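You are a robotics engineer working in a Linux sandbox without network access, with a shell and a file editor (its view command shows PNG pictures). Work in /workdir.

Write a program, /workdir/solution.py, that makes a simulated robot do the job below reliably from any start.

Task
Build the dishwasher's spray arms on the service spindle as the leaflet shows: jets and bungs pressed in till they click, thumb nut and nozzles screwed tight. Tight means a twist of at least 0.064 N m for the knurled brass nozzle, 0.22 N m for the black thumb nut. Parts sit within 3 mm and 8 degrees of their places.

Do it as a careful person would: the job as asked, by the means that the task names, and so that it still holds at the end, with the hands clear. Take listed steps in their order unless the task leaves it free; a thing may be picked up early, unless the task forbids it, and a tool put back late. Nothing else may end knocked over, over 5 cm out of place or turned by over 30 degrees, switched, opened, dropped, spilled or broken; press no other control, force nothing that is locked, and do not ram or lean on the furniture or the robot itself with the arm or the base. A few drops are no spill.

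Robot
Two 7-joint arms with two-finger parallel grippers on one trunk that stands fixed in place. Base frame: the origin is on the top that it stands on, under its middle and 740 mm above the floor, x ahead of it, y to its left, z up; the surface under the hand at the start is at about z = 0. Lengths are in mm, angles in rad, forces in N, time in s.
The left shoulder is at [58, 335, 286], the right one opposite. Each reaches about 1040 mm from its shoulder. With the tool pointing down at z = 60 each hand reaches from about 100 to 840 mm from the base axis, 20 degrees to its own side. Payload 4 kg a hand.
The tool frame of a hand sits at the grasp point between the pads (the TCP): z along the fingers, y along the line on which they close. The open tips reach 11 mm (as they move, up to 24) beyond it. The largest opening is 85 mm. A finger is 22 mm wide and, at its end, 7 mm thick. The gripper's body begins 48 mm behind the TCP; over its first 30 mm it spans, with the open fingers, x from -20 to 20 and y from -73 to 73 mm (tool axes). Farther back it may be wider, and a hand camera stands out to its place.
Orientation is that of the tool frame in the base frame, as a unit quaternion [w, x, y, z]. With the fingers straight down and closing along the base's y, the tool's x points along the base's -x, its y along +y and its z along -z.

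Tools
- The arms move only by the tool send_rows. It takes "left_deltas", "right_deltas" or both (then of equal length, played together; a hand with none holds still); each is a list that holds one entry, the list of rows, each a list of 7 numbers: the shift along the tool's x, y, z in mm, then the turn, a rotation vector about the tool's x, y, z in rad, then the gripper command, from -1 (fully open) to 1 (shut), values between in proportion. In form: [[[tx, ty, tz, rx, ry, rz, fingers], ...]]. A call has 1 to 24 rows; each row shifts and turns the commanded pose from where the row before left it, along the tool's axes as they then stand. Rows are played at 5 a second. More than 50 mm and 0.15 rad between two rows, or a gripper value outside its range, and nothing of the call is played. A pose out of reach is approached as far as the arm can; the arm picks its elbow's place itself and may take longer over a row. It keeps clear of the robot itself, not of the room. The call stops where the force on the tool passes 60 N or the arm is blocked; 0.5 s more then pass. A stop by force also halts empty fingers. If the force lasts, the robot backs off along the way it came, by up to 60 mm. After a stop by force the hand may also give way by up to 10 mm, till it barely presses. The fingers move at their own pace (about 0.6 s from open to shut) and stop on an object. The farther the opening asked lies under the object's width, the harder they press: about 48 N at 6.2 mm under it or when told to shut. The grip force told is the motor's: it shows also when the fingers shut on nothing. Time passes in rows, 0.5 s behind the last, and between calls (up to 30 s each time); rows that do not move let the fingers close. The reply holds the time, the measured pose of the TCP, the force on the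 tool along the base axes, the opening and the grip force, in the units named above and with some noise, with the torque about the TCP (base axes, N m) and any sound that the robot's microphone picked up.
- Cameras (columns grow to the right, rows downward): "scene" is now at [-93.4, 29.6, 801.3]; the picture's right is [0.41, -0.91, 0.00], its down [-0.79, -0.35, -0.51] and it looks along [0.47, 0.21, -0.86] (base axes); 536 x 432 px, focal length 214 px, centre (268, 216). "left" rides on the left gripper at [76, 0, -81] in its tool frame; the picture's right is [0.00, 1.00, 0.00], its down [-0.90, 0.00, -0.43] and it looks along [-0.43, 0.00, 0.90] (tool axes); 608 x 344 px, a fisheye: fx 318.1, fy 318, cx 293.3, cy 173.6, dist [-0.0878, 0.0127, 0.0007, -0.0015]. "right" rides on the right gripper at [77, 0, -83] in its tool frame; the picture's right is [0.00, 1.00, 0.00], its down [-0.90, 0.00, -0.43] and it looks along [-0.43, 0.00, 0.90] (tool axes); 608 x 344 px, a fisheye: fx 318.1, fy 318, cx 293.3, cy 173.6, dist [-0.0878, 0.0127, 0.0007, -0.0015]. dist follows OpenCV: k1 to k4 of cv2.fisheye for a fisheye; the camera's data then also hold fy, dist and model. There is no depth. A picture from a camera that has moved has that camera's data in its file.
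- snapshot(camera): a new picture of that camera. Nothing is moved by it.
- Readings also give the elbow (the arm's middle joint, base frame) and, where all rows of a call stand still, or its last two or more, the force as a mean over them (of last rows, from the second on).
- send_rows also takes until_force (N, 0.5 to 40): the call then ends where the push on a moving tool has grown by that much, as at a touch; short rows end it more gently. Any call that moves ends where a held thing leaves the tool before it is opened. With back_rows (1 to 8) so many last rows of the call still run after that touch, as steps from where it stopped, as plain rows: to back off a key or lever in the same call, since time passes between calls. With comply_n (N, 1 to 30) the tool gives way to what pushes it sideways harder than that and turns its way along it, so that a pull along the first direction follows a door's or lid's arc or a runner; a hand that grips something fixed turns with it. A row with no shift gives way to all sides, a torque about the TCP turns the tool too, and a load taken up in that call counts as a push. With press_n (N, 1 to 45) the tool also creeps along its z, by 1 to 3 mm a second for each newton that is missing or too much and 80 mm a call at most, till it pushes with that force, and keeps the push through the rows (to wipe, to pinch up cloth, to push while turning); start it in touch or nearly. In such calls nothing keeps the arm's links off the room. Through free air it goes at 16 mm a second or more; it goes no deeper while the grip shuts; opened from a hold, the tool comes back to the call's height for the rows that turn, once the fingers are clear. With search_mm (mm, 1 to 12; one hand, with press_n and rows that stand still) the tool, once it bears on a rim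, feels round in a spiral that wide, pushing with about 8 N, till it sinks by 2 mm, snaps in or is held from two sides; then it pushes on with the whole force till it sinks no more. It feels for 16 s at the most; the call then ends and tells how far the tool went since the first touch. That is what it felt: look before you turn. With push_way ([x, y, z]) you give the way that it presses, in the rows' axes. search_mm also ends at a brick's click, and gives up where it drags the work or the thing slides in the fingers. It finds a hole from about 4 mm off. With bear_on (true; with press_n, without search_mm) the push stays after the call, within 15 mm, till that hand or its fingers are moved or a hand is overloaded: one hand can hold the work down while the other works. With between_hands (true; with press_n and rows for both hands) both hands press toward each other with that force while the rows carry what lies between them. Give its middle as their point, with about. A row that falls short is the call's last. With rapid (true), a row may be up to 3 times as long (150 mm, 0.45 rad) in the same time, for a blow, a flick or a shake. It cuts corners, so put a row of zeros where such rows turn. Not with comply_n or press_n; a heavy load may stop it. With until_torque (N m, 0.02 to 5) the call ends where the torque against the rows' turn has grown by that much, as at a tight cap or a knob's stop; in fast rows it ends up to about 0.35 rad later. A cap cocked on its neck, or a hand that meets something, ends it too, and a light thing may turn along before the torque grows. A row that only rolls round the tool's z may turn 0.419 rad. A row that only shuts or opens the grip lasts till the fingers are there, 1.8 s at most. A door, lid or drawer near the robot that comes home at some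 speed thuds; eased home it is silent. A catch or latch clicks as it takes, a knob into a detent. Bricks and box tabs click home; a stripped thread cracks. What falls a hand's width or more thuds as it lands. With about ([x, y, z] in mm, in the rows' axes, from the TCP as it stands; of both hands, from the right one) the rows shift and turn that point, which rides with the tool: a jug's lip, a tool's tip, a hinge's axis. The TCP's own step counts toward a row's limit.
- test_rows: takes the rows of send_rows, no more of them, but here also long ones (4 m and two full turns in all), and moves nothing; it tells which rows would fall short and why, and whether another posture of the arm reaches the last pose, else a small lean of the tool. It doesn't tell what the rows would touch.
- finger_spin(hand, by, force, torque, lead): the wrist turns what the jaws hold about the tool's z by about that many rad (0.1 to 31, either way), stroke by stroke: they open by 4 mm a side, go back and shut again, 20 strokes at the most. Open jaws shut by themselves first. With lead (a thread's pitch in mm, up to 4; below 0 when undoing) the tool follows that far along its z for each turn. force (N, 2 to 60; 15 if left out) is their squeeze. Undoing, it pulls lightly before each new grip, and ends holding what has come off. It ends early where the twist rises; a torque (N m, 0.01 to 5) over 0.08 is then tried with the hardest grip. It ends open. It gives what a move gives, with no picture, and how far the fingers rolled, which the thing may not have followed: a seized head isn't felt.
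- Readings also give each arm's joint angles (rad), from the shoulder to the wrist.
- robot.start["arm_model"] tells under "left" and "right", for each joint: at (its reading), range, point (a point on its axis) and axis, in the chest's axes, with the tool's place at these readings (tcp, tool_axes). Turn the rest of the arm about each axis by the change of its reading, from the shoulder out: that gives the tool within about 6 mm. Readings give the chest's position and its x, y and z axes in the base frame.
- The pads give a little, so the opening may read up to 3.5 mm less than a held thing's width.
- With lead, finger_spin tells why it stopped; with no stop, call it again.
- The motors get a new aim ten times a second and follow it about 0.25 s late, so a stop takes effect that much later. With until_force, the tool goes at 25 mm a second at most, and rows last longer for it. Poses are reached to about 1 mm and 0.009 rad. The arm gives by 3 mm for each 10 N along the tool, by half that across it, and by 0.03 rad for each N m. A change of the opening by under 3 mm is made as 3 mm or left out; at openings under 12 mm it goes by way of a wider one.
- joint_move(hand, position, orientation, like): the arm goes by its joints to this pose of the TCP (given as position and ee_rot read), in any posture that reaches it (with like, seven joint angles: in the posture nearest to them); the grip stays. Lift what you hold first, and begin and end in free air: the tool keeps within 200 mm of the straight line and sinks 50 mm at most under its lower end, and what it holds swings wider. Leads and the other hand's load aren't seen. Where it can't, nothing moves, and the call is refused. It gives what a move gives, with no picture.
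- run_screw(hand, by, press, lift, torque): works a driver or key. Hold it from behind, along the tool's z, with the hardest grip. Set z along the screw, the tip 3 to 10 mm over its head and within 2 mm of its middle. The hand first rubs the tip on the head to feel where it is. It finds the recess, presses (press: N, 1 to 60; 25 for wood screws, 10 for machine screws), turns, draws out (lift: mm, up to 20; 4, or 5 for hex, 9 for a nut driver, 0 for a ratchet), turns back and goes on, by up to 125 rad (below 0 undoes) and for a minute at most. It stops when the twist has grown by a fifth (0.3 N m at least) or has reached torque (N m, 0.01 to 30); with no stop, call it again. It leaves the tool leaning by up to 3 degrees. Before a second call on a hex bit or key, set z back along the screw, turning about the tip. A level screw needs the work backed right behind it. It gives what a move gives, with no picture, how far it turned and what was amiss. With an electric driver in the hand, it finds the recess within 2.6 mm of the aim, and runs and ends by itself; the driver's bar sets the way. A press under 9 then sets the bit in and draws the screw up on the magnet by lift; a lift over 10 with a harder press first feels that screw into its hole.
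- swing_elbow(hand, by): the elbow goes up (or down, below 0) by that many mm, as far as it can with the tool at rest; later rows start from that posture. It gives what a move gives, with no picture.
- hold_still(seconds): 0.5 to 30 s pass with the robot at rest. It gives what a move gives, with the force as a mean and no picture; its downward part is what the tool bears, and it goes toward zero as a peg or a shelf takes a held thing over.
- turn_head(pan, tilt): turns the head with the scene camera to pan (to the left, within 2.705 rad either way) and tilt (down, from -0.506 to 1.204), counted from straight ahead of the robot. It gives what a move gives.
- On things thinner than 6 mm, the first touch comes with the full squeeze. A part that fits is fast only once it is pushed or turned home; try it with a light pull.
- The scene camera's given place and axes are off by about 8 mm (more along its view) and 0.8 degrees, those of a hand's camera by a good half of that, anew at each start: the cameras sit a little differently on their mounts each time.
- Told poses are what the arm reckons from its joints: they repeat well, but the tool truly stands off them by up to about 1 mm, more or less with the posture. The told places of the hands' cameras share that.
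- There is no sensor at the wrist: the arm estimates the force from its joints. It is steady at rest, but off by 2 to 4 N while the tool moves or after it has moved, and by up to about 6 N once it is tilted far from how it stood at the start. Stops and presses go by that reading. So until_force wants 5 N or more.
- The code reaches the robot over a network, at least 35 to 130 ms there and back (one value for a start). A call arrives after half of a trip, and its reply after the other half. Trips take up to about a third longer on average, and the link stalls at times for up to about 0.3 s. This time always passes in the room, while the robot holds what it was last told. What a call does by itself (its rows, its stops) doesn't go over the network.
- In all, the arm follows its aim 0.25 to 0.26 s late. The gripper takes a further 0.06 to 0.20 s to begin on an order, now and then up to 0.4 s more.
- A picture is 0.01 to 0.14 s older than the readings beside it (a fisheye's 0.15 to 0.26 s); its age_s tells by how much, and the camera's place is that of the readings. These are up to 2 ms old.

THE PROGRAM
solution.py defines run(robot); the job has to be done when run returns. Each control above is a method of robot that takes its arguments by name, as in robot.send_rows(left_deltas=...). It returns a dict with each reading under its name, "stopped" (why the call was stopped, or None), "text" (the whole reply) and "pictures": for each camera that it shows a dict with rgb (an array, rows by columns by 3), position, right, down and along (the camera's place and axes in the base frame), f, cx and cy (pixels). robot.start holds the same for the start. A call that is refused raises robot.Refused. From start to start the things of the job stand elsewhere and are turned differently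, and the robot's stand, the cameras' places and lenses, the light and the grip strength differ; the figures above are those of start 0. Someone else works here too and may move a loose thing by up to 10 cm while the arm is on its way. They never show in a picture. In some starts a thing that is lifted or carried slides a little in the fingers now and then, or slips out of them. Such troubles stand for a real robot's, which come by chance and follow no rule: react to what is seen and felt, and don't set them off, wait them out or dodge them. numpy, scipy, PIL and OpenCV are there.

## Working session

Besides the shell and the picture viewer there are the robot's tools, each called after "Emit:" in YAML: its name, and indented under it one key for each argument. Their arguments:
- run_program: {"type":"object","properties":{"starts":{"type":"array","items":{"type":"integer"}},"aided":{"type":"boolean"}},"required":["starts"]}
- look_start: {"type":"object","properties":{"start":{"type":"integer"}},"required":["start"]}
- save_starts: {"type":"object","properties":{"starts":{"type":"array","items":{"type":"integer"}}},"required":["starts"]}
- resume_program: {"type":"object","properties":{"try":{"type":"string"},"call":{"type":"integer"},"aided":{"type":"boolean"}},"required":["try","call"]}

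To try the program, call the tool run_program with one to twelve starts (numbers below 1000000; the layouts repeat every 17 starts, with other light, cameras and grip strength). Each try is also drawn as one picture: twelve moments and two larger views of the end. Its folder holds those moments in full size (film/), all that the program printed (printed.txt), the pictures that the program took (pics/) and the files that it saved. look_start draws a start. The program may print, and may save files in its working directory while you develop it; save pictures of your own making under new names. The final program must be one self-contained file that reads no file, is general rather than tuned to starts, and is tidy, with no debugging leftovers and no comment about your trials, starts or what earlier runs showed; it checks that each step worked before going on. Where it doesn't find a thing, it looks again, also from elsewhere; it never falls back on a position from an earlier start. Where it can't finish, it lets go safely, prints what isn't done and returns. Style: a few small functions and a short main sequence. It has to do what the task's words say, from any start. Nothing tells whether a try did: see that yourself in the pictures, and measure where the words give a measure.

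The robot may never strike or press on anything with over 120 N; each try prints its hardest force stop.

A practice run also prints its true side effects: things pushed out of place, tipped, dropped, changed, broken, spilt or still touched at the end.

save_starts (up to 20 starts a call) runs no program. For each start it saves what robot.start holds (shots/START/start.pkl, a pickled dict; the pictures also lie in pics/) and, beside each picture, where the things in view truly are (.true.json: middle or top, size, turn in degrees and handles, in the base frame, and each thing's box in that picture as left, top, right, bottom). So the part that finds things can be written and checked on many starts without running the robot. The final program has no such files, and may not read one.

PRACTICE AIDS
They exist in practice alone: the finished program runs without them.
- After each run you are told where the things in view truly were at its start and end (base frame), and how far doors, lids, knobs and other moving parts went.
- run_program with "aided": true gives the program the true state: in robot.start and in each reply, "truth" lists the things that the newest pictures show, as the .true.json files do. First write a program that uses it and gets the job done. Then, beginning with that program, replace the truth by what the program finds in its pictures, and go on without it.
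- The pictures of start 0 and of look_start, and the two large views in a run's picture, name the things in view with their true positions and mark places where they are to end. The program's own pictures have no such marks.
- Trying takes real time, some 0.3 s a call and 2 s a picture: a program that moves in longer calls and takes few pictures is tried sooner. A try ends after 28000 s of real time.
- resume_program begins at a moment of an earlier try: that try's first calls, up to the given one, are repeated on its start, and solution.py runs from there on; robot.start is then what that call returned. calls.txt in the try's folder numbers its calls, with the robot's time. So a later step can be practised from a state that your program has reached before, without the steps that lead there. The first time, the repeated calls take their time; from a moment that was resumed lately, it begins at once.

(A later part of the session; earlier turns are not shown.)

```bash
cd /workdir && cat src/a_geom.py src/b_arm.py src/b_kinds.py src/c_scene.py
```

```text
"""Builds the dishwasher's spray arm set on the service spindle.

Lengths are in mm, angles in degrees unless they belong to joints, poses are 4 x 4 matrices.
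A part's own frame has its origin in the middle of its lower end and z along its axis.
"""
import re
import time
from contextlib import suppress
from dataclasses import dataclass, replace
from functools import lru_cache, partial
from itertools import islice, product

import cv2
import numpy as np
from scipy import ndimage
from scipy.spatial.transform import Rotation

UP = np.array([0.0, 0.0, 1.0])


class Setback(Exception):
    """A step did not work out; it may be tried again."""


class Refusal(Setback):
    """The robot did not take an order."""


class Misplaced(Setback):
    """A part that was let go does not sit where it should."""


# ---------------------------------------------------------------- poses and solids

def shift(x=0.0, y=0.0, z=0.0):
    pose = np.eye(4)
    pose[:3, 3] = x, y, z
    return pose


def turn(axis, degrees):
    pose = np.eye(4)
    i, j = {"x": (1, 2), "y": (2, 0), "z": (0, 1)}[axis]
    c, s = np.cos(np.radians(degrees)), np.sin(np.radians(degrees))
    pose[i, i], pose[i, j], pose[j, i], pose[j, j] = c, -s, s, c
    return pose


def frame(position, rotation):
    pose = np.eye(4)
    pose[:3, :3], pose[:3, 3] = rotation, position
    return pose


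def apply(pose, points):
    return np.asarray(points, float) @ np.swapaxes(pose[..., :3, :3], -1, -2) + (
        pose[..., None, :3, 3] if pose.ndim > 2 else pose[:3, 3])


def unit(vector):
    return vector / (np.linalg.norm(vector, axis=-1, keepdims=True) + 1e-12)


def heading(vector):
    return np.degrees(np.arctan2(vector[1], vector[0]))


def angle(a, b):
    return np.degrees(np.arccos(np.clip(unit(a) @ unit(b), -1, 1)))


def circle(radius, count):
    a = np.linspace(0, 2 * np.pi, count, endpoint=False)
    return radius * np.column_stack([np.cos(a), np.sin(a), 0 * a])


inv = np.linalg.inv
DOWN = turn("y", 180)
CAMERA_AHEAD = turn("x", 180)


def box(x, y, z):
    """A solid is (pose of its middle, half sizes, radius by which it is rounded about z)."""
    return shift(*np.mean([x, y, z], 1)), np.abs(np.diff([x, y, z]).ravel()) / 2, 0.0


def rod(radius, z):
    return shift(z=np.mean(z)), np.array([0, 0, (z[1] - z[0]) / 2]), radius


def placed(pose, solids):
    return [(pose @ middle, half, radius) for middle, half, radius in solids]


def clearance(balls, solids):
    """The least gap between balls (rows of x, y, z, radius) and solids, told up to 30 mm."""
    balls = balls.reshape(-1, 4)
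    low, high = (balls[:, :3] - balls[:, 3:]).min(0), (balls[:, :3] + balls[:, 3:]).max(0)
    least = 30.0
    for middle, half, radius in solids:
        span = np.abs(middle[:3, :3]) @ (half + [radius, radius, 0]) + least
        if (middle[:3, 3] + span < low).any() or (middle[:3, 3] - span > high).any():
            continue
        d = np.abs((balls[:, :3] - middle[:3, 3]) @ middle[:3, :3]) - half
        side = np.hypot(*np.maximum(d[:, :2], 0).T) + np.minimum(d[:, :2].max(1), 0) - radius
        gap = np.hypot(np.maximum(side, 0), np.maximum(d[:, 2], 0)) + np.minimum(np.maximum(side, d[:, 2]), 0)
        least = min(least, (gap - balls[:, 3]).min())
    return least


def fill(x, y, z, radius):
    """Balls that fill a box."""
    steps = [np.linspace(a + radius, b - radius, int(np.ceil((b - a - 2 * radius) / (1.5 * radius))) + 1)
             if b - a > 2 * radius else [(a + b) / 2] for a, b in (x, y, z)]
    return np.array([[*p, radius] for p in product(*steps)])


def carried(poses, balls):
    points = apply(np.asarray(poses), balls[:, :3])
    return np.concatenate([points, np.broadcast_to(balls[:, 3:], points[..., :1].shape)], -1)


# ---------------------------------------------------------------- the arms

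PAD = 11.0          # half the width of a finger
FULL = 85.0         # the widest opening
EFFORT = np.array([1, 1, 1, 1, 1.5, 1.5, 0.5])
HAND = np.vstack([fill((-20, 20), (-44, 44), (-95, -46), 8), fill((-58, -30), (-20, 20), (-118, -76), 7),
                  fill((40, 100), (-16, 16), (-122, -77), 8), fill((-52, 85), (-52, 52), (-185, -130), 24),
                  [[0, 0, -122, 42], [0, 0, -200, 48], [0, 0, -250, 48]]])


def reach(opening):
    """How far the finger tips stand beyond the TCP."""
    return np.sqrt(57 ** 2 - (opening / 2 - 6) ** 2) - 32.8


@lru_cache(None)
def hand_balls(opening):
    """The hand as balls in the tool's frame."""
    y, z = opening / 2, reach(opening)
    link = [fill((-19, 19), (b - 16, b), (c - 8, c + 8), 8)
            for b, c in np.linspace((y + 30, z - 46), (67 + opening / 11, -64), 5)]
    finger = np.vstack([fill((-PAD, PAD), (y, y + 7), (z - 10, z), 1.75),
                        fill((-PAD, PAD), (y, y + 13.5), (z - 35, z - 7), 3.4),
                        fill((-16, 16), (y, y + 24), (z - 56, z - 33), 6), *link])
    return np.vstack([finger, finger * [1, -1, 1, 1], HAND])


class Arm:
    """One arm: its kinematics, its readings and its moves."""

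    def __init__(self, robot, side):
        self.robot, self.side = robot, side
        model = robot.start["arm_model"][side]
        points = np.array(model["point"]) + robot.start["chest position"]
        self.low, self.high = np.array(model["range"]).T
        self.shoulder = np.array([*points[0, :2], points[1, 2]])
        self.upper, self.fore = np.linalg.norm(points[[3, 5]] - points[[1, 3]], axis=1)
        self.hand = np.linalg.norm(np.add(model["tcp"], robot.start["chest position"]) - points[5])
        self.sign, along = np.ones(7), [UP, points[3] - points[1], points[5] - points[3], points[6] - points[5]]
        self.sign[::2] = np.sign(np.sum(np.array(model["axis"])[::2] * along, 1))
        self.lens = np.eye(4)
        self.rest = np.array([240, 700 * np.sign(self.shoulder[1]), 340])
        self.load = self.grip = self.held = self.origin = None
        self.clicks, self.aside = 0, np.zeros(3)
        self.read(robot.start)
        self.asked = FULL

    def read(self, reply):
        self.reply = reply
        w, x, y, z = reply[self.side + "_ee_rot"]
        self.pose = frame(reply[self.side + "_position"], Rotation.from_quat([x, y, z, w]).as_matrix())
        self.joints = np.array(reply[self.side + "_joint angles"])
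        self.force = np.array(reply[self.side + "_force"])
        self.opening, self.squeeze = reply[self.side + "_opening"], reply[self.side + "_grasp_force"]
        self.clicks += len(re.findall("heard:.*(snap|click)", reply.get("text", "")))
        empty = self.opening < 4 or self.squeeze < 3
        if self.load and (empty or self.opening < self.held - 3):
            thing, self.held = self.load, self.opening
            if empty:
                self.unload().gone = True
            raise Setback(f"the {thing.kind.name} slipped")
        return reply

    def do(self, control, **arguments):
        try:
            return self.read(getattr(self.robot, control)(**arguments))
        except self.robot.Refused as refusal:
            raise Refusal(str(refusal)) from refusal

    def load_up(self, thing, grip, origin):
        """Notes what the hand holds, how, and the descent by which it can put it back."""
        self.load, self.grip, self.held, self.origin = thing, grip, self.opening, origin

    def unload(self):
        thing, self.load = self.load, None
        thing.pose = self.pose @ inv(self.grip)
        return thing

    @property
    def parked(self):
        return abs(self.pose[1, 3] - self.rest[1]) < 20 and self.pose[2, 3] > self.rest[2] - 20

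    def forward(self, joints):
        """Elbow, wrist and tool pose for rows of joint angles."""
        q = np.atleast_2d(joints) * self.sign
        upper = Rotation.from_euler("ZYZ", q[:, :3])
        fore = upper * Rotation.from_euler("Y", q[:, 3:4])
        tool = fore * Rotation.from_euler("ZYZ", q[:, 4:] + [0, 0, np.pi])
        elbow = self.shoulder + upper.apply(UP) * self.upper
        wrist = elbow + fore.apply(UP) * self.fore
        poses = np.tile(np.eye(4), (len(q), 1, 1))
        poses[:, :3, :3], poses[:, :3, 3] = tool.as_matrix(), wrist + tool.apply(UP) * self.hand
        return elbow, wrist, poses

    def postures(self, pose):
        """Joint angles for a tool pose, one row per elbow swivel and branch, and what each costs."""
        line = pose[:3, 3] - pose[:3, 2] * self.hand - self.shoulder
        far = np.linalg.norm(line)
        if not self.upper - self.fore + 1 < far < self.upper + self.fore - 12:
            return None
        swivel = np.radians(np.arange(-60, 61, 12.0))
        along = (self.upper ** 2 - self.fore ** 2 + far ** 2) / (2 * far)
        side = unit(np.cross(UP, line))
        out = np.outer(np.cos(swivel), np.cross(line / far, side)) + np.outer(np.sin(swivel), side)
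        elbow = line / far * along + out * np.sqrt(self.upper ** 2 - along ** 2)
        z, fore = unit(elbow), unit(line - elbow)
        y = unit(np.cross(z, fore))
        bend = np.arccos(np.sum(z * fore, 1))
        first = zyz(np.stack([np.cross(y, z), y, z], 2))
        last = zyz(np.stack([np.cross(y, fore), y, fore], 1) @ pose[:3, :3] * [-1, -1, 1])
        q = np.vstack([np.column_stack([a, bend, b]) for a in first for b in last]) * self.sign
        q = (q + np.pi) % (2 * np.pi) - np.pi
        room = np.minimum(q - self.low, self.high - q).min(1)
        cost = (np.tile(swivel, 4) ** 2 + 0.15 * q[:, 2] ** 2 + 0.1 * q[:, 4] ** 2
                + 8 * np.maximum(0.3 - room, 0) + 6 * np.maximum(0.35 - np.abs(q[:, 5]), 0))
        return q, np.where(room > 0.06, cost, np.inf)

    def posture(self, poses, start, gap=None):
        """The best joint angles at the first of some poses, such that the others follow smoothly."""
        found = [self.postures(pose) for pose in poses]
        if any(f is None for f in found):
            return None, np.inf
        q = np.array([f[0] for f in found])
        cost = np.max([f[1] for f in found], 0) + 0.35 * (np.abs(q[0] - start) * EFFORT).max(1)
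        if len(poses) > 1:
            cost[np.abs(np.diff(q, axis=0)).max((0, 2)) > 0.7] = np.inf
        for best in np.argsort(cost)[:6]:
            if np.isfinite(cost[best]) and (gap is None or gap(self.link_balls(q[:, best])) > 8):
                return q[0, best], cost[best]
        return None, np.inf

    def raised(self, joints, height):
        """The nearest posture with the tool higher by so much."""
        found = self.postures(shift(z=height) @ self.forward(joints)[2][0])
        if found is None:
            return joints
        far = np.abs(found[0] - joints).max(1) + np.isinf(found[1]) * 9
        return found[0][far.argmin()] if far.min() < 1.2 else joints

    def link_balls(self, joints):
        elbow, wrist, _ = self.forward(joints)
        points = np.concatenate([np.linspace((self.shoulder + elbow) / 2, elbow, 5), np.linspace(elbow, wrist, 7)])
        return np.concatenate([points, np.full(points[..., :1].shape, 52.0)], -1)

    def solids(self):
        """This arm as it stands, as an obstacle for the other."""
        elbow, wrist, poses = self.forward(self.joints)
        ends = [self.shoulder, elbow[0], wrist[0], poses[0, :3, 3]]
        return [(frame(a, Rotation.align_vectors([b - a], [UP])[0].as_matrix()) @ middle, half, radius)
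                for a, b, wide in zip(ends, ends[1:], (70, 70, 105))
                for middle, half, radius in [rod(wide, (-50, np.linalg.norm(b - a) + 50))]]

    def send(self, rows, **options):
        fingers = 1 - 2 * self.asked / FULL
        rows = [[*map(float, row), float(fingers)] for row in rows]
        return self.do("send_rows", **{self.side + "_deltas": [rows]}, **options)

    def rows_to(self, pose, step):
        way = inv(self.pose) @ pose
        spin = Rotation.from_matrix(way[:3, :3]).as_rotvec()
        n = int(np.ceil(max(np.linalg.norm(way[:3, 3]) / step, np.linalg.norm(spin) / 0.12, 1)))
        return [[*Rotation.from_rotvec(-spin * i / n).apply(way[:3, 3] / n), *spin / n] for i in range(n)]

    def glide(self, pose, step=30, **options):
        """Goes straight to a pose; tells whether it got there."""
        rows = self.rows_to(pose, step)
        for i in range(0, len(rows), 24):
            if self.send(rows[i:i + 24], **options)["stopped"]:
                return False
        return np.linalg.norm(self.pose[:3, 3] - pose[:3, 3]) < 2.5

    def nudge(self, way, step=10, **options):
        """Shifts the tool by a vector in the base frame."""
        return self.glide(shift(*way) @ self.pose, step, **options)

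    def lower(self, pose):
        """Lets the tool down till it bears on something; tells how far above a pose that is."""
        for _ in range(4):
            height = self.pose[2, 3]
            if self.glide(pose, 4, until_force=8) or height - self.pose[2, 3] < 1:
                break
        return self.pose[2, 3] - pose[2, 3]

    def press(self, force, rows=None, **options):
        """Pushes straight down."""
        rows = np.zeros((3, 6)) if rows is None else rows
        return self.send(rows, press_n=force, push_way=(-self.pose[2, :3]).tolist(), **options)

    def fingers(self, opening):
        self.asked = float(np.clip(opening, 0, FULL))
        self.send(np.zeros((1, 6)))

    def close_on(self, width, least):
        """Shuts the fingers no harder than carrying needs: a hard squeeze would fling a round part that slips."""
        for opening in np.arange(width - 2.5, least - 4, -3.2):
            self.fingers(opening)
            if self.squeeze > 10:
                return least < self.opening < width + 3
        return False

    def swing(self, start, end, pose=None, splits=4):
        """Follows the straight line between two sets of joint angles, in pieces that keep close to it."""
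        line = self.forward(np.linspace(start, end, 9))[2]
        points, pose = line[:, :3, 3], line[-1] if pose is None else pose
        bulge = np.linalg.norm(points - np.linspace(points[0], points[-1], 9), axis=1).max()
        if not splits or bulge < 130 and points[:, 2].min() > points[[0, -1], 2].min() - 30:
            x, y, z, w = Rotation.from_matrix(pose[:3, :3]).as_quat().tolist()
            with suppress(Refusal):
                if self.do("joint_move", hand=self.side, position=pose[:3, 3].tolist(),
                           orientation=[w, x, y, z], like=end.tolist())["stopped"]:
                    raise Setback(f"the {self.side} arm is held up")
                return
        if not splits:
            raise Setback(f"the {self.side} arm finds no way")
        self.swing(start, (start + end) / 2, None, splits - 1)
        self.swing((start + end) / 2, end, pose, splits - 1)


def zyz(m):
    """Both sets of z-y-z Euler angles of rotation matrices."""
    a = np.column_stack([np.arctan2(m[:, 1, 2], m[:, 0, 2]), np.arccos(np.clip(m[:, 2, 2], -1, 1)),
                         np.arctan2(m[:, 2, 1], -m[:, 2, 0])])
    return a, a * [1, -1, 1] + [np.pi, 0, np.pi]




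# ---------------------------------------------------------------- the things of the job

@dataclass(eq=False)
class Kind:
    """A shape: convex pieces for the cameras, solids for the planner."""
    name: str
    colour: str
    pieces: list
    solids: list
    round: bool
    hold: float = 0     # how far above its foot the finger tips take it
    leans: tuple = ()   # the tilts at which it can rest on two of its rims

    def __post_init__(self):
        corners = np.vstack(self.pieces)
        low, high = corners.min(0), corners.max(0)
        self.size, self.middle = high - low, (low + high) / 2
        _, self.width, self.height = self.size
        self.balls = fill(*zip(low, high), min(high - low) / 2)
        self.span = np.linalg.norm(high - low) / 2


@dataclass(eq=False)
class Thing:
    kind: Kind
    pose: np.ndarray
    loose: bool = True
    views: tuple = ()   # the pictures taken since it came to lie here
    score: float = 1    # how clearly they showed it
    gone: bool = False  # it has to be looked for
    sure: bool = False  # it was looked for, and found where it had been

    @property
    def middle(self):
        return apply(self.pose, self.kind.middle)

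    @property
    def solids(self):
        return placed(self.pose, self.kind.solids)

    def inside(self, point):
        """How far within a flat thing's outline a point lies."""
        return (self.kind.size / 2 - np.abs(apply(inv(self.pose), point)))[:2].min()


def turned(name, colour, hold, *pieces, leans=()):
    """A round part; each piece is a list of (height, radius)."""
    corners = [np.vstack([circle(r, 24) + UP * z for z, r in piece]) for piece in pieces]
    solids = [rod(max(r for _, r in piece), (piece[0][0], piece[-1][0])) for piece in pieces]
    return Kind(name, colour, corners, solids, True, hold, leans)


def slab(name, colour, height, *quarter, hold=0):
    """A flat thing, from the corners of a quarter of its outline."""
    corners = np.array([(x * i, y * j, z) for x, y in quarter for i, j, z in product((1, -1), (1, -1), (0, height))], float)
    return Kind(name, colour, [corners], [box(*zip(corners.min(0), corners.max(0)))], False, hold)


RING = turned("bearing ring", "white", 1.5, [(0, 17), (9, 17)])
SLEEVE = turned("spacer sleeve", "white", 12, [(0, 12.5), (30, 12.5)])
NUT = turned("thumb nut", "black", 4, [(0, 11.3), (4.5, 11.3)], [(4.5, 12), (7, 17), (18, 17)])
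JET = turned("jet", "blue", 9.5, [(0, 3), (1.5, 4.4), (8, 4.4)], [(8, 8), (19.3, 8), (23.4, 6)])
BUNG = turned("bung", "red", 10.5, [(0, 5), (1.5, 6.4), (9, 6.4)], [(9, 10.5), (22, 10.5)], leans=(61,))
NOZZLE = turned("nozzle", "brass", 9, [(0, 2.6), (1.2, 3.8), (7, 3.8)], [(7, 9.4), (19.5, 9.4), (25, 4)],
                leans=(46, 135))
WASH_ARM = slab("wash arm", "grey", 22, (0, 20.5), (157, 14), (162, 10), hold=4)
RINSE_ARM = slab("rinse arm", "grey", 14, (0, 13.5), (96, 9.8), (100, 6), hold=1.5)
JET_HOLES, BUNG_HOLES, NOZZLE_HOLES = (45, -45, 80, -80, 113, -113), (146, -146), (83, -83)     # along the arms
BIG_BLOCK = slab("big block", "wood", 14, (87.5, 41.5))
SMALL_BLOCK = slab("small block", "wood", 14, (42, 18))

PLATE = slab("stand", "grey", 8, (67.5, 162))
PLATE.pieces[0][:, 2] *= 0.8    # its bevelled edge shows a little below its top
SPINDLE = shift(-17.5)    # the spindle's foot in the plate's frame
PLATE.solids += placed(SPINDLE, [
    rod(22, (0, 20)), rod(15.5, (0, 28)), rod(6, (0, 118)), box((61, 73), (-18.5, 18.5), (0, 89)),
    *[s for j in (1, -1) for s in (box((61, 73), (j * 11.5, j * 18.5), (0, 100)),
                                   box((-16, 16), (j * 124, j * 154), (0, 37)),
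                                   box((-23, 23), (j * 124, j * 136), (0, 51)))]])


@dataclass
class Seat:
    """A part's place on the spindle, with the heights that its foot passes on the way there."""
    kind: Kind
    rim: float          # it meets the spindle or its hole
    rest: float         # it sinks no farther by itself
    home: float         # it is pressed or screwed home
    x: float = 0
    y: float = 0
    heading: float = 0
    lead: float = 0     # of its thread
    twist: float = 0    # N m to tighten it with, well above what counts as tight
    part: Thing = None
    clicks: int = 0     # how many had been heard before the part came
    turned: float = 0   # rad
    slides: int = 0

    @property
    def in_arm(self):
        """The place is a hole in a spray arm."""
        return bool(self.x or self.y)

    def lowest(self, grip):
        """How low the part's foot gets while it is held."""
        return max(self.rest, self.rim + SKIM - grip.free_foot) if self.in_arm else self.rest

    def pose(self, stand, height):
        return stand.pose @ SPINDLE @ shift(self.x, self.y, height) @ turn("z", self.heading)


def leaflet():
    return [Seat(RING, 118, 28, 28),
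            Seat(WASH_ARM, 118, 37, 37, heading=90),
            *[Seat(JET, 59, 52, 51, y=y) for y in JET_HOLES],
            *[Seat(BUNG, 59, 56, 50, y=y) for y in BUNG_HOLES],
            Seat(SLEEVE, 118, 59, 59),
            Seat(RINSE_ARM, 118, 89, 89),
            Seat(NUT, 118, 112, 103, lead=1.5, twist=0.4),
            *[Seat(NOZZLE, 103, 99, 96, x=x, lead=1, twist=0.15) for x in NOZZLE_HOLES]]


# ---------------------------------------------------------------- the room to move in

CELL = 8.0
CORNER = np.array([-140.0, -900.0, 0.0])
FLOOR = CORNER + CELL * np.stack(np.meshgrid(np.arange(130), np.arange(255), [0], indexing="ij"), -1)[:, :, 0]
TALLEST = 275       # nothing on the bench is taller than the leaflet
ROBOT = placed(shift(), [rod(75, (0, 900))]) + [s for y in (330, -330) for s in placed(shift(60, y), [rod(62, (0, 345))])]
ROUGH = np.vstack([fill((-22, 22), (-72, 72), (-90, 24), 22), fill((-60, 102), (-24, 24), (-126, -74), 24),
                   HAND[HAND[:, 3] > 20]])


def bulk(arm):
    """The hand and its load, roughly, as balls in the tool's frame."""
    return ROUGH if arm.load is None else np.vstack([ROUGH, carried(inv(arm.grip), arm.load.kind.balls)])


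class Scene:
    """Known things as solids, and all else that stands on the bench as a field of distances."""

    def __init__(self, arms):
        self.arms, self.ready, self.things, self.lost, self.stand = arms, [], [], [], None
        self.margin, self.setbacks, self.dice = CELL / 2, 0, np.random.default_rng(0)
        self.set_clutter(np.full(FLOOR.shape[:2], TALLEST))

    def set_clutter(self, heights):
        self.heights = heights
        self.room = ndimage.distance_transform_edt(np.arange(0, TALLEST + 110, CELL) >= heights[..., None], CELL)

    @property
    def clicks(self):
        return sum(arm.clicks for arm in self.arms)

    def other(self, arm):
        return self.arms[arm is self.arms[0]]

    def whim(self):
        """A random amount that grows with the setbacks of a step, so that it is not tried the same way again."""
        return self.dice.uniform(0, max(self.setbacks - 1, 0))

    @property
    def fixtures(self):
        """What stands up from the stand."""
        return [s for thing in self.things if thing.kind.hold and not thing.loose for s in thing.solids] + (
            self.stand.solids[1:] if self.stand else [])

    def gap(self, balls, skip=None, more=()):
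        balls = balls.reshape(-1, 4)
        room = ndimage.map_coordinates(self.room, (balls[:, :3] - CORNER).T / CELL, order=1, mode="nearest")
        solids = [s for thing in self.things if thing is not skip for s in thing.solids]
        return min((np.minimum(room - self.margin, balls[:, 2]) - balls[:, 3]).min(),
                   clearance(balls, [*solids, *ROBOT, *more]))

    def path_gap(self, arm, path):
        """The least gap of arm, hand and load along straight lines between sets of joint angles."""
        q = np.vstack([np.linspace(a, b, int(np.abs(b - a).max() / 0.08) + 2) for a, b in zip(path, path[1:])])
        balls = np.vstack([carried(arm.forward(q)[2], bulk(arm)).reshape(-1, 4), arm.link_balls(q).reshape(-1, 4)])
        return self.gap(balls, arm.load, self.other(arm).solids())

    def leeway(self, arm, top):
        """How far under a pose a load can be carried in free air: what is carried low does not fall far."""
        need = min(22, self.gap(carried(top, bulk(arm)), arm.load) - 1)
        for depth in range(0, 250, 10):
            balls = carried(shift(z=-depth - 10) @ top, bulk(arm))
            if self.gap(balls, arm.load) < need or (balls[:, 2] - balls[:, 3]).min() < 40:
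                return depth
        return 0

    def paths(self, arm, start, goal):
        """Ways from one set of joint angles to another; with a load, the low ones come first."""
        if arm.load:
            vias = np.linspace(start, goal, 5)[1:-1]
            lifts = [260 - pose[2, 3] - self.leeway(arm, shift(z=260 - pose[2, 3]) @ pose) for pose in arm.forward(vias)[2]]
            for more in sorted(product((0, 30, 70), repeat=3), key=sum):
                yield [start, *map(arm.raised, vias, np.add(lifts, more)), goal]
        yield [start, goal]
        for height in (80, 160, 260):
            yield [start, arm.raised((start + goal) / 2, height), goal]
            yield [start, arm.raised(start, height), arm.raised(goal, height), goal]
        for spread in np.linspace(0.2, 0.9, 150):
            via = np.clip((start + goal) / 2 + self.dice.normal(0, spread, 7), arm.low + 0.2, arm.high - 0.2)
            yield [start, arm.raised(start, 160), via, arm.raised(goal, 160), goal]
        for share, bend in product((1, 0.5, 0), (1.2, 0.7)):    # by way of a raised posture, turned to the front
            yield [start, *([q[0] * share, 0.1, q[2] * share, bend, *q[4:]] for q in (start, goal)), goal]

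    def route(self, arm, goal):
        """A free way for an arm to some joint angles, or None."""
        need = min(22 if arm.load is None else 16, *(self.path_gap(arm, [q, q]) - 3 for q in (arm.joints, goal)))
        best, widest = None, 3
        for path in map(np.array, self.paths(arm, arm.joints, goal)):
            gap = self.path_gap(arm, path)
            if gap > need:
                return path
            if gap > widest:
                best, widest = path, gap
        return best

    def travel(self, arm, pose, joints):
        """Takes the tool through free air to a pose; tells whether there was a way."""
        path = self.route(arm, joints)
        if path is None:
            arm.nudge(UP * 50 * (arm.pose[2, 3] < TALLEST), 25)
            return False
        for a, b in zip(path, path[1:-1]):
            arm.swing(a, b)
        arm.swing(*path[-2:], pose)
        return True

    def visit(self, arm, poses):
        """Goes to the handiest of some poses; tells whether there was one."""
        gap = partial(self.gap, skip=arm.load, more=self.other(arm).solids())
        plans = [(*arm.posture([pose], arm.joints, gap), pose) for pose in poses if gap(carried(pose, ROUGH)) > 15]
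        plans.sort(key=lambda plan: plan[1] + self.whim())
        return any(self.travel(arm, pose, joints) for joints, _, pose in plans[:3] if joints is not None)

    def use(self, arm):
        """Makes room for one arm."""
        self.park(self.other(arm))

    def park(self, arm):
        if not arm.parked:
            if not self.visit(arm, [shift(*arm.rest) @ turn("z", a) @ CAMERA_AHEAD for a in range(0, 360, 30)]):
                raise Setback(f"the {arm.side} arm cannot draw back")
```

```bash
cd /workdir && cat src/d_vision.py src/e_find.py
```

```text
# ---------------------------------------------------------------- pictures

MIRRORING = ("grey", "white")       # the sides of such things take on the green of the bench
COLOURLESS = (*MIRRORING, "black")


def ramp(value, none, full):
    return np.clip((value - none) / (full - none), 0, 1)


class View:
    """A hand camera's picture, with its colours taken relative to the green of the bench."""

    def __init__(self, arm, picture):
        self.arm = arm
        self.mount = frame(picture["position"], np.transpose([picture[k] for k in ("right", "down", "along")]))
        self.focal, self.centre = np.array([picture["f"], picture["fy"]]), np.array([picture["cx"], picture["cy"]])
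        self.bend = [*picture["dist"][::-1], 1]
        rgb = cv2.GaussianBlur(picture["rgb"].astype(np.float32), (0, 0), 0.6)
        self.seen = cv2.erode(self.free_field(rgb), np.ones((7, 7), np.uint8), borderValue=0).astype(np.float32)
        red, green, blue = cv2.split(rgb / self.bench_colour(rgb[self.seen > 0]))
        self.light = (red + green + blue) / 3
        self.purple = ((red + blue) / 2 - green) / (self.light + 0.1)
        self.warm = (red - blue) / (self.light + 0.1)
        bench = (1 - self.share("any")) * self.seen
        self.light /= (cv2.blur(self.light * bench, (61, 61)) + 0.03) / (cv2.blur(bench, (61, 61)) + 0.03)

    def free_field(self, rgb):
        """The pixels inside the lens circle that the fingers leave free."""
        free = np.ones(rgb.shape[:2], np.uint8)
        _, labels = cv2.connectedComponents((cv2.blur(rgb, (3, 3)).max(2) < 6).astype(np.uint8))
        free[np.isin(labels, labels[[0, 0, -1, -1], [0, -1, 0, -1]]) & (labels > 0)] = 0
        balls = carried(self.arm.pose, hand_balls(round(self.arm.opening))[:-len(HAND)])
        sizes = (balls[:, 3] + 4) * self.focal[0] / np.linalg.norm(balls[:, :3] - self.pose[:3, 3], axis=1)
        for (u, v), size in zip(self.project(balls[:, :3]), sizes):
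            cv2.circle(free, (int(u), int(v)), int(size), 0, -1)
        return free

    def hide(self, solids):
        """Leaves out of the picture what some solids cover."""
        corners = np.array(list(product((-1, -0.5, 0, 0.5, 1), (-1, 1), (-1, 1))))[:, None]
        for middle, half, radius in solids:
            pixels = self.project(apply(middle, (corners * half + circle(radius + 1.5, 12)).reshape(-1, 3)))
            cv2.fillConvexPoly(self.seen, cv2.convexHull(pixels.astype(np.int32)), 0)

    @staticmethod
    def bench_colour(pixels):
        pixels = pixels[::5] + 1
        tint = pixels / pixels[:, 1:2]
        green = (pixels[:, 1] > 45) & (tint[:, 0] < 1.03) & (tint[:, 2] < 0.95) & (tint[:, 0] + tint[:, 2] < 1.8)
        if green.sum() < 200:
            return np.float32([125, 138, 107])
        return np.median(tint[green], 0) * np.percentile(pixels[green, 1], 70).astype(np.float32)

    @property
    def pose(self):
        return self.mount @ self.arm.lens

    def project(self, points):
        pose = self.pose
        local = (points - pose[:3, 3]) @ pose[:3, :3]
        out = np.hypot(local[..., 0], local[..., 1]) + 1e-9
        tilt = np.minimum(np.arctan2(out, local[..., 2]), 1.5)
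        return local[..., :2] * (tilt * np.polyval(self.bend, tilt ** 2) / out)[..., None] * self.focal + self.centre

    def drowns(self, colour, point):
        """Tells whether a white part would be lost in the glare round a point."""
        pixels = self.project(point + circle(26, 18))[None]
        return colour == "white" and np.sum(sample(self.seen, pixels) * np.sign(sample(self.light, pixels) - 1.6)) > 0

    def share(self, colour):
        """How well each pixel has a colour: 0 for not at all, 1 or more for clearly."""
        purple, warm, light = self.purple, self.warm, self.light
        if colour == "blue":
            return ramp(-warm, 0.25, 0.7)
        if colour == "red":
            return ramp(purple, 0.22, 0.42) * ramp(warm, 0.2, 0.6)
        if colour == "brass":
            return ramp(warm - 3 * purple, 0.25, 0.85)
        if colour == "wood":
            return ramp(warm, 0.2, 0.5)
        if colour == "any":
            return np.maximum(ramp(purple, 0.02, 0.11), ramp(np.abs(warm), 0.2, 0.5))
        plain = ramp(np.abs(warm), 0.5, 0.3)
        if colour == "black":
            sheen = ramp(cv2.blur(purple, (3, 3)), 0.025, 0.09) * plain * ramp(light, 1.05, 0.8)
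            return np.maximum(sheen, -np.log(np.clip(light, 0.05, 1)) / 0.9)
        if colour == "white":
            return ramp(purple, 0.04, 0.105) * plain * np.log(np.maximum(light / 0.7, 1)) / 0.5
        return ramp(purple, 0.05, 0.125)


def sample(image, pixels):
    return cv2.remap(image, pixels.astype(np.float32), None, cv2.INTER_LINEAR)


def outline(view, kind, pose):
    """Points on a thing's silhouette, their pixels, and the way out of it there."""
    eye, hulls, found = view.pose[:3, 3], [], []
    for piece in kind.pieces:
        corners = apply(pose, piece)
        up = np.abs(pose[2, :3]).argmax()
        if kind.colour in MIRRORING and (abs(pose[2, 2]) > 0.8 or not kind.round):
            corners = corners[(piece - kind.middle)[:, up] * pose[2, up] > 0]
        if not len(corners):
            continue
        flat = ((corners - eye)[:, :2] * eye[2] / (eye[2] - corners[:, 2:])).astype(np.float32)
        order = cv2.convexHull(flat, returnPoints=False).ravel()
        hulls.append(np.column_stack([corners, flat])[[*order, order[0]]])
    for hull in hulls:
        along = np.append(0, np.linalg.norm(np.diff(hull[:, 3:], axis=0), axis=1).cumsum())
        stops = np.linspace(0, along[-1], int(min(along[-1] / 1.5, 150)), endpoint=False)
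        points = np.column_stack([np.interp(stops, along, column) for column in hull.T])
        pixels = view.project(points[:, :3])
        ways = unit(np.roll(pixels, -1, 0) - np.roll(pixels, 1, 0))[:, ::-1] * [-1, 1]
        outer = [all(cv2.pointPolygonTest(other[:, 3:].astype(np.float32), point[3:].tolist(), False) < 0
                     for other in hulls if other is not hull) for point in points]
        found.append(np.column_stack([points[:, :3], pixels, ways])[outer])
    return np.split(np.vstack(found), [3, 5], 1)


def edges(view, share, kind, pose, within):
    """For the visible points of the silhouette: how far out the picture's edge lies, and how clear it is."""
    points, pixels, ways = outline(view, kind, pose)
    steps = np.arange(-within - 3, within + 3.1, 0.25)
    lines = pixels[:, None] + ways[:, None] * steps[:, None]
    seen = sample(view.seen, lines[:, len(steps) // 2 + np.array([-8, 8])]).min(1) > 0.99
    slope = np.arange(-12, 13) * np.exp(-(np.arange(-12, 13) / 6.5) ** 2)
    drop = -ndimage.correlate1d(sample(share, lines), slope / slope[13:].sum())[:, 12:-12]
    drop *= sample(view.seen, lines)[:, 12:-12]
    best = (drop * (1 - 0.4 * (steps[12:-12] / within) ** 2)).argmax(1)
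    return points[seen], ways[seen], steps[12:-12][best][seen], drop[np.arange(len(best)), best][seen], seen.mean()


def match(kind, pose, shares):
    """How clearly a thing shows at a pose, from 0 to 1; shares holds the colour's share for each view."""
    clear, weights, most = [], [], 0
    for view, share in shares.items():
        ray = view.pose[:3, 3] - pose[:3, 3]
        zoom = max(0.75 * view.focal[0] / np.linalg.norm(ray), 1)
        _, _, miss, drop, seen = edges(view, share, kind, pose, round(5 * zoom) / 2)
        most = max(most, seen if kind.round else 1)
        if len(miss) > 10:
            glare = np.clip(np.median(miss) / zoom, -1.25, 0.5)
            clear += list(ramp(drop, 0.1, 0.65) * np.exp(-(miss / zoom - glare) ** 2))
            weights += [unit(ray)[2] ** 2 / (ray @ ray)] * len(miss)
    return np.average(clear, weights=weights) * min(0.3 + most, 1) if len(clear) > 15 else 0.0


def fit(kind, pose, shares, within=(6, 3, 1.5), roam=50, rise=0.1, lean=0.2, lens_of=None):
    """Lays a thing's silhouette on the edges in the pictures, searching so many mm to either side.

    roam, rise and lean tell how far its place, height and tilt may give.
    With lens_of, that arm's camera mount is fitted too.
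    """
    lens = [8, 8, 8, 0.02, 0.02, 0.02] if lens_of else [1e-6] * 6
    stiff = np.array([roam, roam, rise, np.radians(lean), np.radians(lean), roam / 100, *lens, 1]) ** -2.0
    total = np.zeros(13)
    for span in within:
        middle, rows, misses, clear = apply(pose, kind.middle), [], [], []
        for view, share in shares.items():
            eye, axes = view.pose[:3, 3], view.pose[:3, :3]
            width = round(max(span * view.focal[0] / np.linalg.norm(eye - middle), 2))
            points, ways, miss, drop, _ = edges(view, share, kind, pose, width)
            slope = np.einsum("nkj,nj->nk", view.project(points[:, None] + np.eye(3)) - view.project(points)[:, None], ways)
            rows.append(np.column_stack([slope, np.cross(points - middle, slope), -slope @ axes,
                                         -np.cross(points - eye, slope) @ axes, np.ones(len(points))]))
            misses.append(miss)
            clear.append(ramp(drop, 0.15, 0.6))
        rows, misses, clear = np.vstack(rows), np.concatenate(misses) - total[12], np.concatenate(clear)
        step = np.zeros(13)
        for tolerance in span * np.array([2, 1, 0.6, 0.4, 0.4]):
            weights = clear / (1 + ((misses - rows @ step) / tolerance) ** 2) ** 2
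            step = np.linalg.solve(rows.T * weights @ rows + np.diag(stiff), rows.T @ (weights * misses) - stiff * total)
        total += step
        pose = frame(middle + step[:3], Rotation.from_rotvec(step[3:6]).as_matrix()) @ shift(*-middle) @ pose
        if lens_of:
            lens_of.lens = lens_of.lens @ frame(step[6:9], Rotation.from_rotvec(step[9:12]).as_matrix())
    return pose


# ---------------------------------------------------------------- finding things

PLAN = np.stack(np.meshgrid(np.arange(-20, 760, 2.0), np.arange(-800, 1100, 2.0), [0], indexing="ij"), -1)[:, :, 0]


def plan_of(kind, views, measure):
    """A measure of a kind's colour all over the bench, as seen from above."""
    level = PLAN + UP * (kind.height if kind.colour in MIRRORING else 11)
    total, weights = np.zeros(PLAN.shape[:2], np.float32), 0.02
    for view in views:
        pixels = view.project(level)
        seen = sample(view.seen, pixels)
        weight = seen * unit(view.pose[:3, 3] - level)[..., 2].astype(np.float32) ** 4
        total, weights = total + weight * measure(sample(view.share(kind.colour), pixels), seen), weights + weight
    return total / weights


def roundness(radius, plan, seen):
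    """For each place of a plan: on how much of a circle round it the colour falls off sharply."""
    slopes, votes = np.dstack(np.gradient(plan)), 0
    for way in circle(1, 16)[:, :2].astype(np.float32):
        drop = ramp(slopes @ -way, 0, 0.15) * seen
        votes += np.max([np.roll(drop, np.round(way * (radius + more) / -2).astype(int), (0, 1)) for more in (-2, 0, 2)], 0)
    return votes / 16


def likeness(kind, plan, a):
    """For each place of a plan: how much more colour lies on a kind's footprint than around it."""
    size = int(kind.span / 2) + 9
    body = np.zeros((2 * size + 1,) * 2, np.uint8)
    corners = apply(turn("z", a), np.vstack(kind.pieces))[:, 1::-1] / 2 + size
    cv2.fillConvexPoly(body, cv2.convexHull(corners.round().astype(np.int32)), 1)
    away = ndimage.distance_transform_edt(1 - body)
    rim = (away > 2) & (away < 7)
    return cv2.filter2D(plan, -1, body / body.sum() - rim / rim.sum())


def spots(kind, views, least=0.15):
    """Places (x, y, heading) at which the pictures look like a kind, best first."""
    headings = [0] if kind.round else np.arange(-90, 90, 5)
    if kind.round and kind.colour in COLOURLESS:     # the stand's plate can be as white or as black
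        scores = [plan_of(kind, views, partial(roundness, kind.width / 2))]
    else:
        plan = plan_of(kind, views, lambda share, _: share)
        scores = [likeness(kind, plan, a) for a in headings]
    best = np.max(scores, 0)
    peaks = np.argwhere((best == ndimage.maximum_filter(best, int(kind.width / 2))) & (best > least))
    return [(*PLAN[i, j, :2], headings[np.argmax([score[i, j] for score in scores])])
            for i, j in sorted(peaks, key=lambda peak: -best[tuple(peak)])]


def settled(kind, axis, degrees):
    """A thing turned about its middle and let down onto the bench."""
    pose = turn(axis, degrees) @ shift(*-kind.middle)
    return shift(z=-apply(pose, np.vstack(kind.pieces))[:, 2].min()) @ pose


def turned_over(kind):
    return shift(z=kind.height) @ turn("x", 180)


def rolled_up(pose):
    """A round part's pose, turned about its axis so that its own x points up as far as it can."""
    return pose @ turn("z", heading(pose[2]))


def rests(kind, ground):
    """The ways a thing may have come to rest at a place."""
    if not kind.round:
        on_edge = [ground @ turn("y", taper) @ settled(kind, "x", 90) for taper in (-2, 0, 2) if kind.hold]
        return [ground, *on_edge]
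    headed = len(kind.pieces) > 1
    return [ground] + [ground @ turned_over(kind)] * headed + [
        ground @ turn("z", a) @ settled(kind, "y", -tilt)
        for tilt, a in product((90, *kind.leans), range(0, 360 if headed else 180, 45))]


def floor_at(things, point):
    """The height of what a part at a point lies on."""
    return max([0] + [thing.kind.height for thing in things if not thing.kind.hold and thing.inside(point) > -3])


def clearest(views, colour, point, count=4):
    """The views that show a point best, each with its share of a colour."""
    rays = {view: view.pose[:3, 3] - point for view in views
            if sample(view.seen, view.project(point[None, None]))[0, 0] and not view.drowns(colour, point)}
    ranked = sorted(rays, key=lambda view: np.linalg.norm(rays[view]) / unit(rays[view])[2])
    return {view: view.share(colour) for view in ranked[:count]}


def right_way_round(kind, pose, views):
    """A lying part's pose or its reverse, whichever the pictures favour one by one."""
    reverse = pose @ turned_over(kind)
    singles = [{view: share} for view, share in clearest(views, kind.colour, pose[:3, 3], 6).items()]
    return max(pose, reverse, key=lambda p: sum(match(kind, fit(kind, p, one, (4, 3, 1.5)), one) for one in singles))


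def right_way_up(kind, pose, views):
    """A spray arm's pose or the one turned over, whichever has the holes of its top where the pictures show them."""
    hole = np.vstack([circle(radius, 12) for radius in (1.5, 3, 4.5, 6)])

    def shown(pose, view, x):
        points = apply(pose, hole + [x, 0, kind.height])
        pixels, facing = view.project(points)[None], max(unit(view.pose[:3, 3] - points[0]) @ pose[:3, 2], 0)
        marks = np.log(sample(view.light, pixels) + 0.05).std() + sample(view.share("blue"), pixels).mean()
        return sample(view.seen, pixels).min() * facing * (marks - 0.12)

    holes = JET_HOLES if kind is WASH_ARM else NOZZLE_HOLES
    return max(pose, pose @ turned_over(kind), key=lambda p: sum(shown(p, view, x) for view in views for x in holes))


def collar_line(middle, views):
    """How dark a line the slanting views show where the collar of a thumb nut on its head would stand."""
    arc = np.roll(circle(11.3, 48), 5, 0)[:11] + UP * 6.75
    arcs, depths = arc + np.outer(np.arange(-6, 6.1, 0.5), [1, 0, 0])[:, None], []
    for view in views:
        ray = view.pose[:3, 3] - middle
        if angle(ray, UP) > 18:
            pixels = view.project(middle + apply(turn("z", heading(ray)), arcs))
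            light = np.log(sample(view.light, pixels) + 0.02).mean(1)
            depths.append(max((np.minimum(light[:-12], light[12:]) - light[6:-6]).max(), 0))
    return np.mean(depths or 0)


def doubt(kind, pose, views):
    """What speaks against a part leaning, or standing on its head or on a narrow rim."""
    if pose[2, 2] < -0.8:
        return 0.2 - min(collar_line(apply(pose, kind.middle), views), 0.3) if kind is NUT else 0.1
    if not kind.round or pose[2, 2] > 0.8:
        return 0
    return max(0.6 - kind.height / kind.width, 0) + 0.03 * (abs(pose[2, 2]) > 0.3)


def identify(kind, views, spot, things):
    """The best pose for a thing of a kind near a spot, and how clearly it shows there."""
    x, y, a = spot
    shares = clearest(views, kind.colour, np.array([x, y, 11.0]), 4 if kind.round else 8)
    if not shares:
        return None, 0
    within = (14, 8, 4, 2, 1.5) if not kind.round else (kind.width / 3, 4, 3, 1.5)
    fits = [(floor, fit(kind, pose, shares, within))
            for floor in {floor_at(things, point) for point in circle(12, 8) + [x, y, 0]}
            for pose in rests(kind, shift(x, y, floor) @ turn("z", a))]
    scores = [match(kind, pose, shares) - doubt(kind, pose, shares)
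              - 0.15 * (floor != floor_at(things, apply(pose, kind.middle))) for floor, pose in fits]
    pose, score = fits[np.argmax(scores)][1], max(scores)
    if not kind.hold:
        return pose, score
    if len(kind.pieces) > 1 and abs(pose[2, 2]) < 0.3 < score:
        pose = fit(kind, right_way_round(kind, pose, views), shares, (3, 1.5))
    leaning = fit(kind, pose, shares, within, rise=4, lean=20)
    better = match(kind, leaning, shares) - doubt(kind, leaning, shares)
    if angle(leaning[:3, 2], pose[:3, 2]) > (10 if kind.round else 1.5) and better > score + 0.12:
        pose, score = leaning, better
    return rolled_up(pose) if kind.round else right_way_up(kind, pose, shares), score


def detect(kind, count, views, things, allowed):
    """Up to so many things of a kind that are none of the known things."""
    def free(x, y, others):
        solids = [s for t in others if t.loose or not kind.round or kind.colour in COLOURLESS for s in t.solids]
        return clearance(np.array([x, y, 12 if kind.round else 10, 3.0]), solids) > 0

    places = [spot for spot in spots(kind, views) if allowed(*spot[:2]) and free(*spot[:2], things)]
    found = []
    for pose, score in sorted((identify(kind, views, spot, things) for spot in places[:count + 5]), key=lambda pair: -pair[1]):
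        if score > 0.45 and len(found) < count and free(*apply(pose, kind.middle)[:2], found):
            found.append(Thing(kind, pose, kind.hold > 0, tuple(views), score))
    return found


def covered(thing):
    """The cells of the bench under a thing and just around it."""
    local = np.abs(apply(inv(thing.pose), FLOOR + thing.middle * UP) - thing.kind.middle)
    return (local < thing.kind.size / 2 + 12).all(-1)


def clutter(views, things):
    """How high something may stand on each cell of the bench, leaving out the known things."""
    benches = {view: cv2.erode(np.uint8((cv2.blur(view.share("any"), (3, 3)) < 0.3) * view.seen), np.ones((5, 5)))
               for view in views}
    heights, standing = np.zeros(FLOOR.shape[:2]), np.ones(FLOOR.shape[:2], bool)
    for thing in things:
        standing &= ~covered(thing)
    for z in np.arange(CELL / 2, TALLEST, CELL):
        for view, bench in benches.items():
            u, v = np.clip(view.project(FLOOR[standing] + UP * z), 0, np.subtract(bench.shape[::-1], 1)).astype(int).T
            standing[standing] = bench[v, u] == 0
        heights += standing * CELL
    heights = np.where(heights > CELL, heights, ndimage.grey_opening(heights, 3))
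    past_ends = np.sum(heights == 0, 0) < 10    # there is room for a hand, but no ground for a part
    return np.where(past_ends & np.any([sample(view.seen, view.project(FLOOR)) for view in views], 0), CELL, heights)
```

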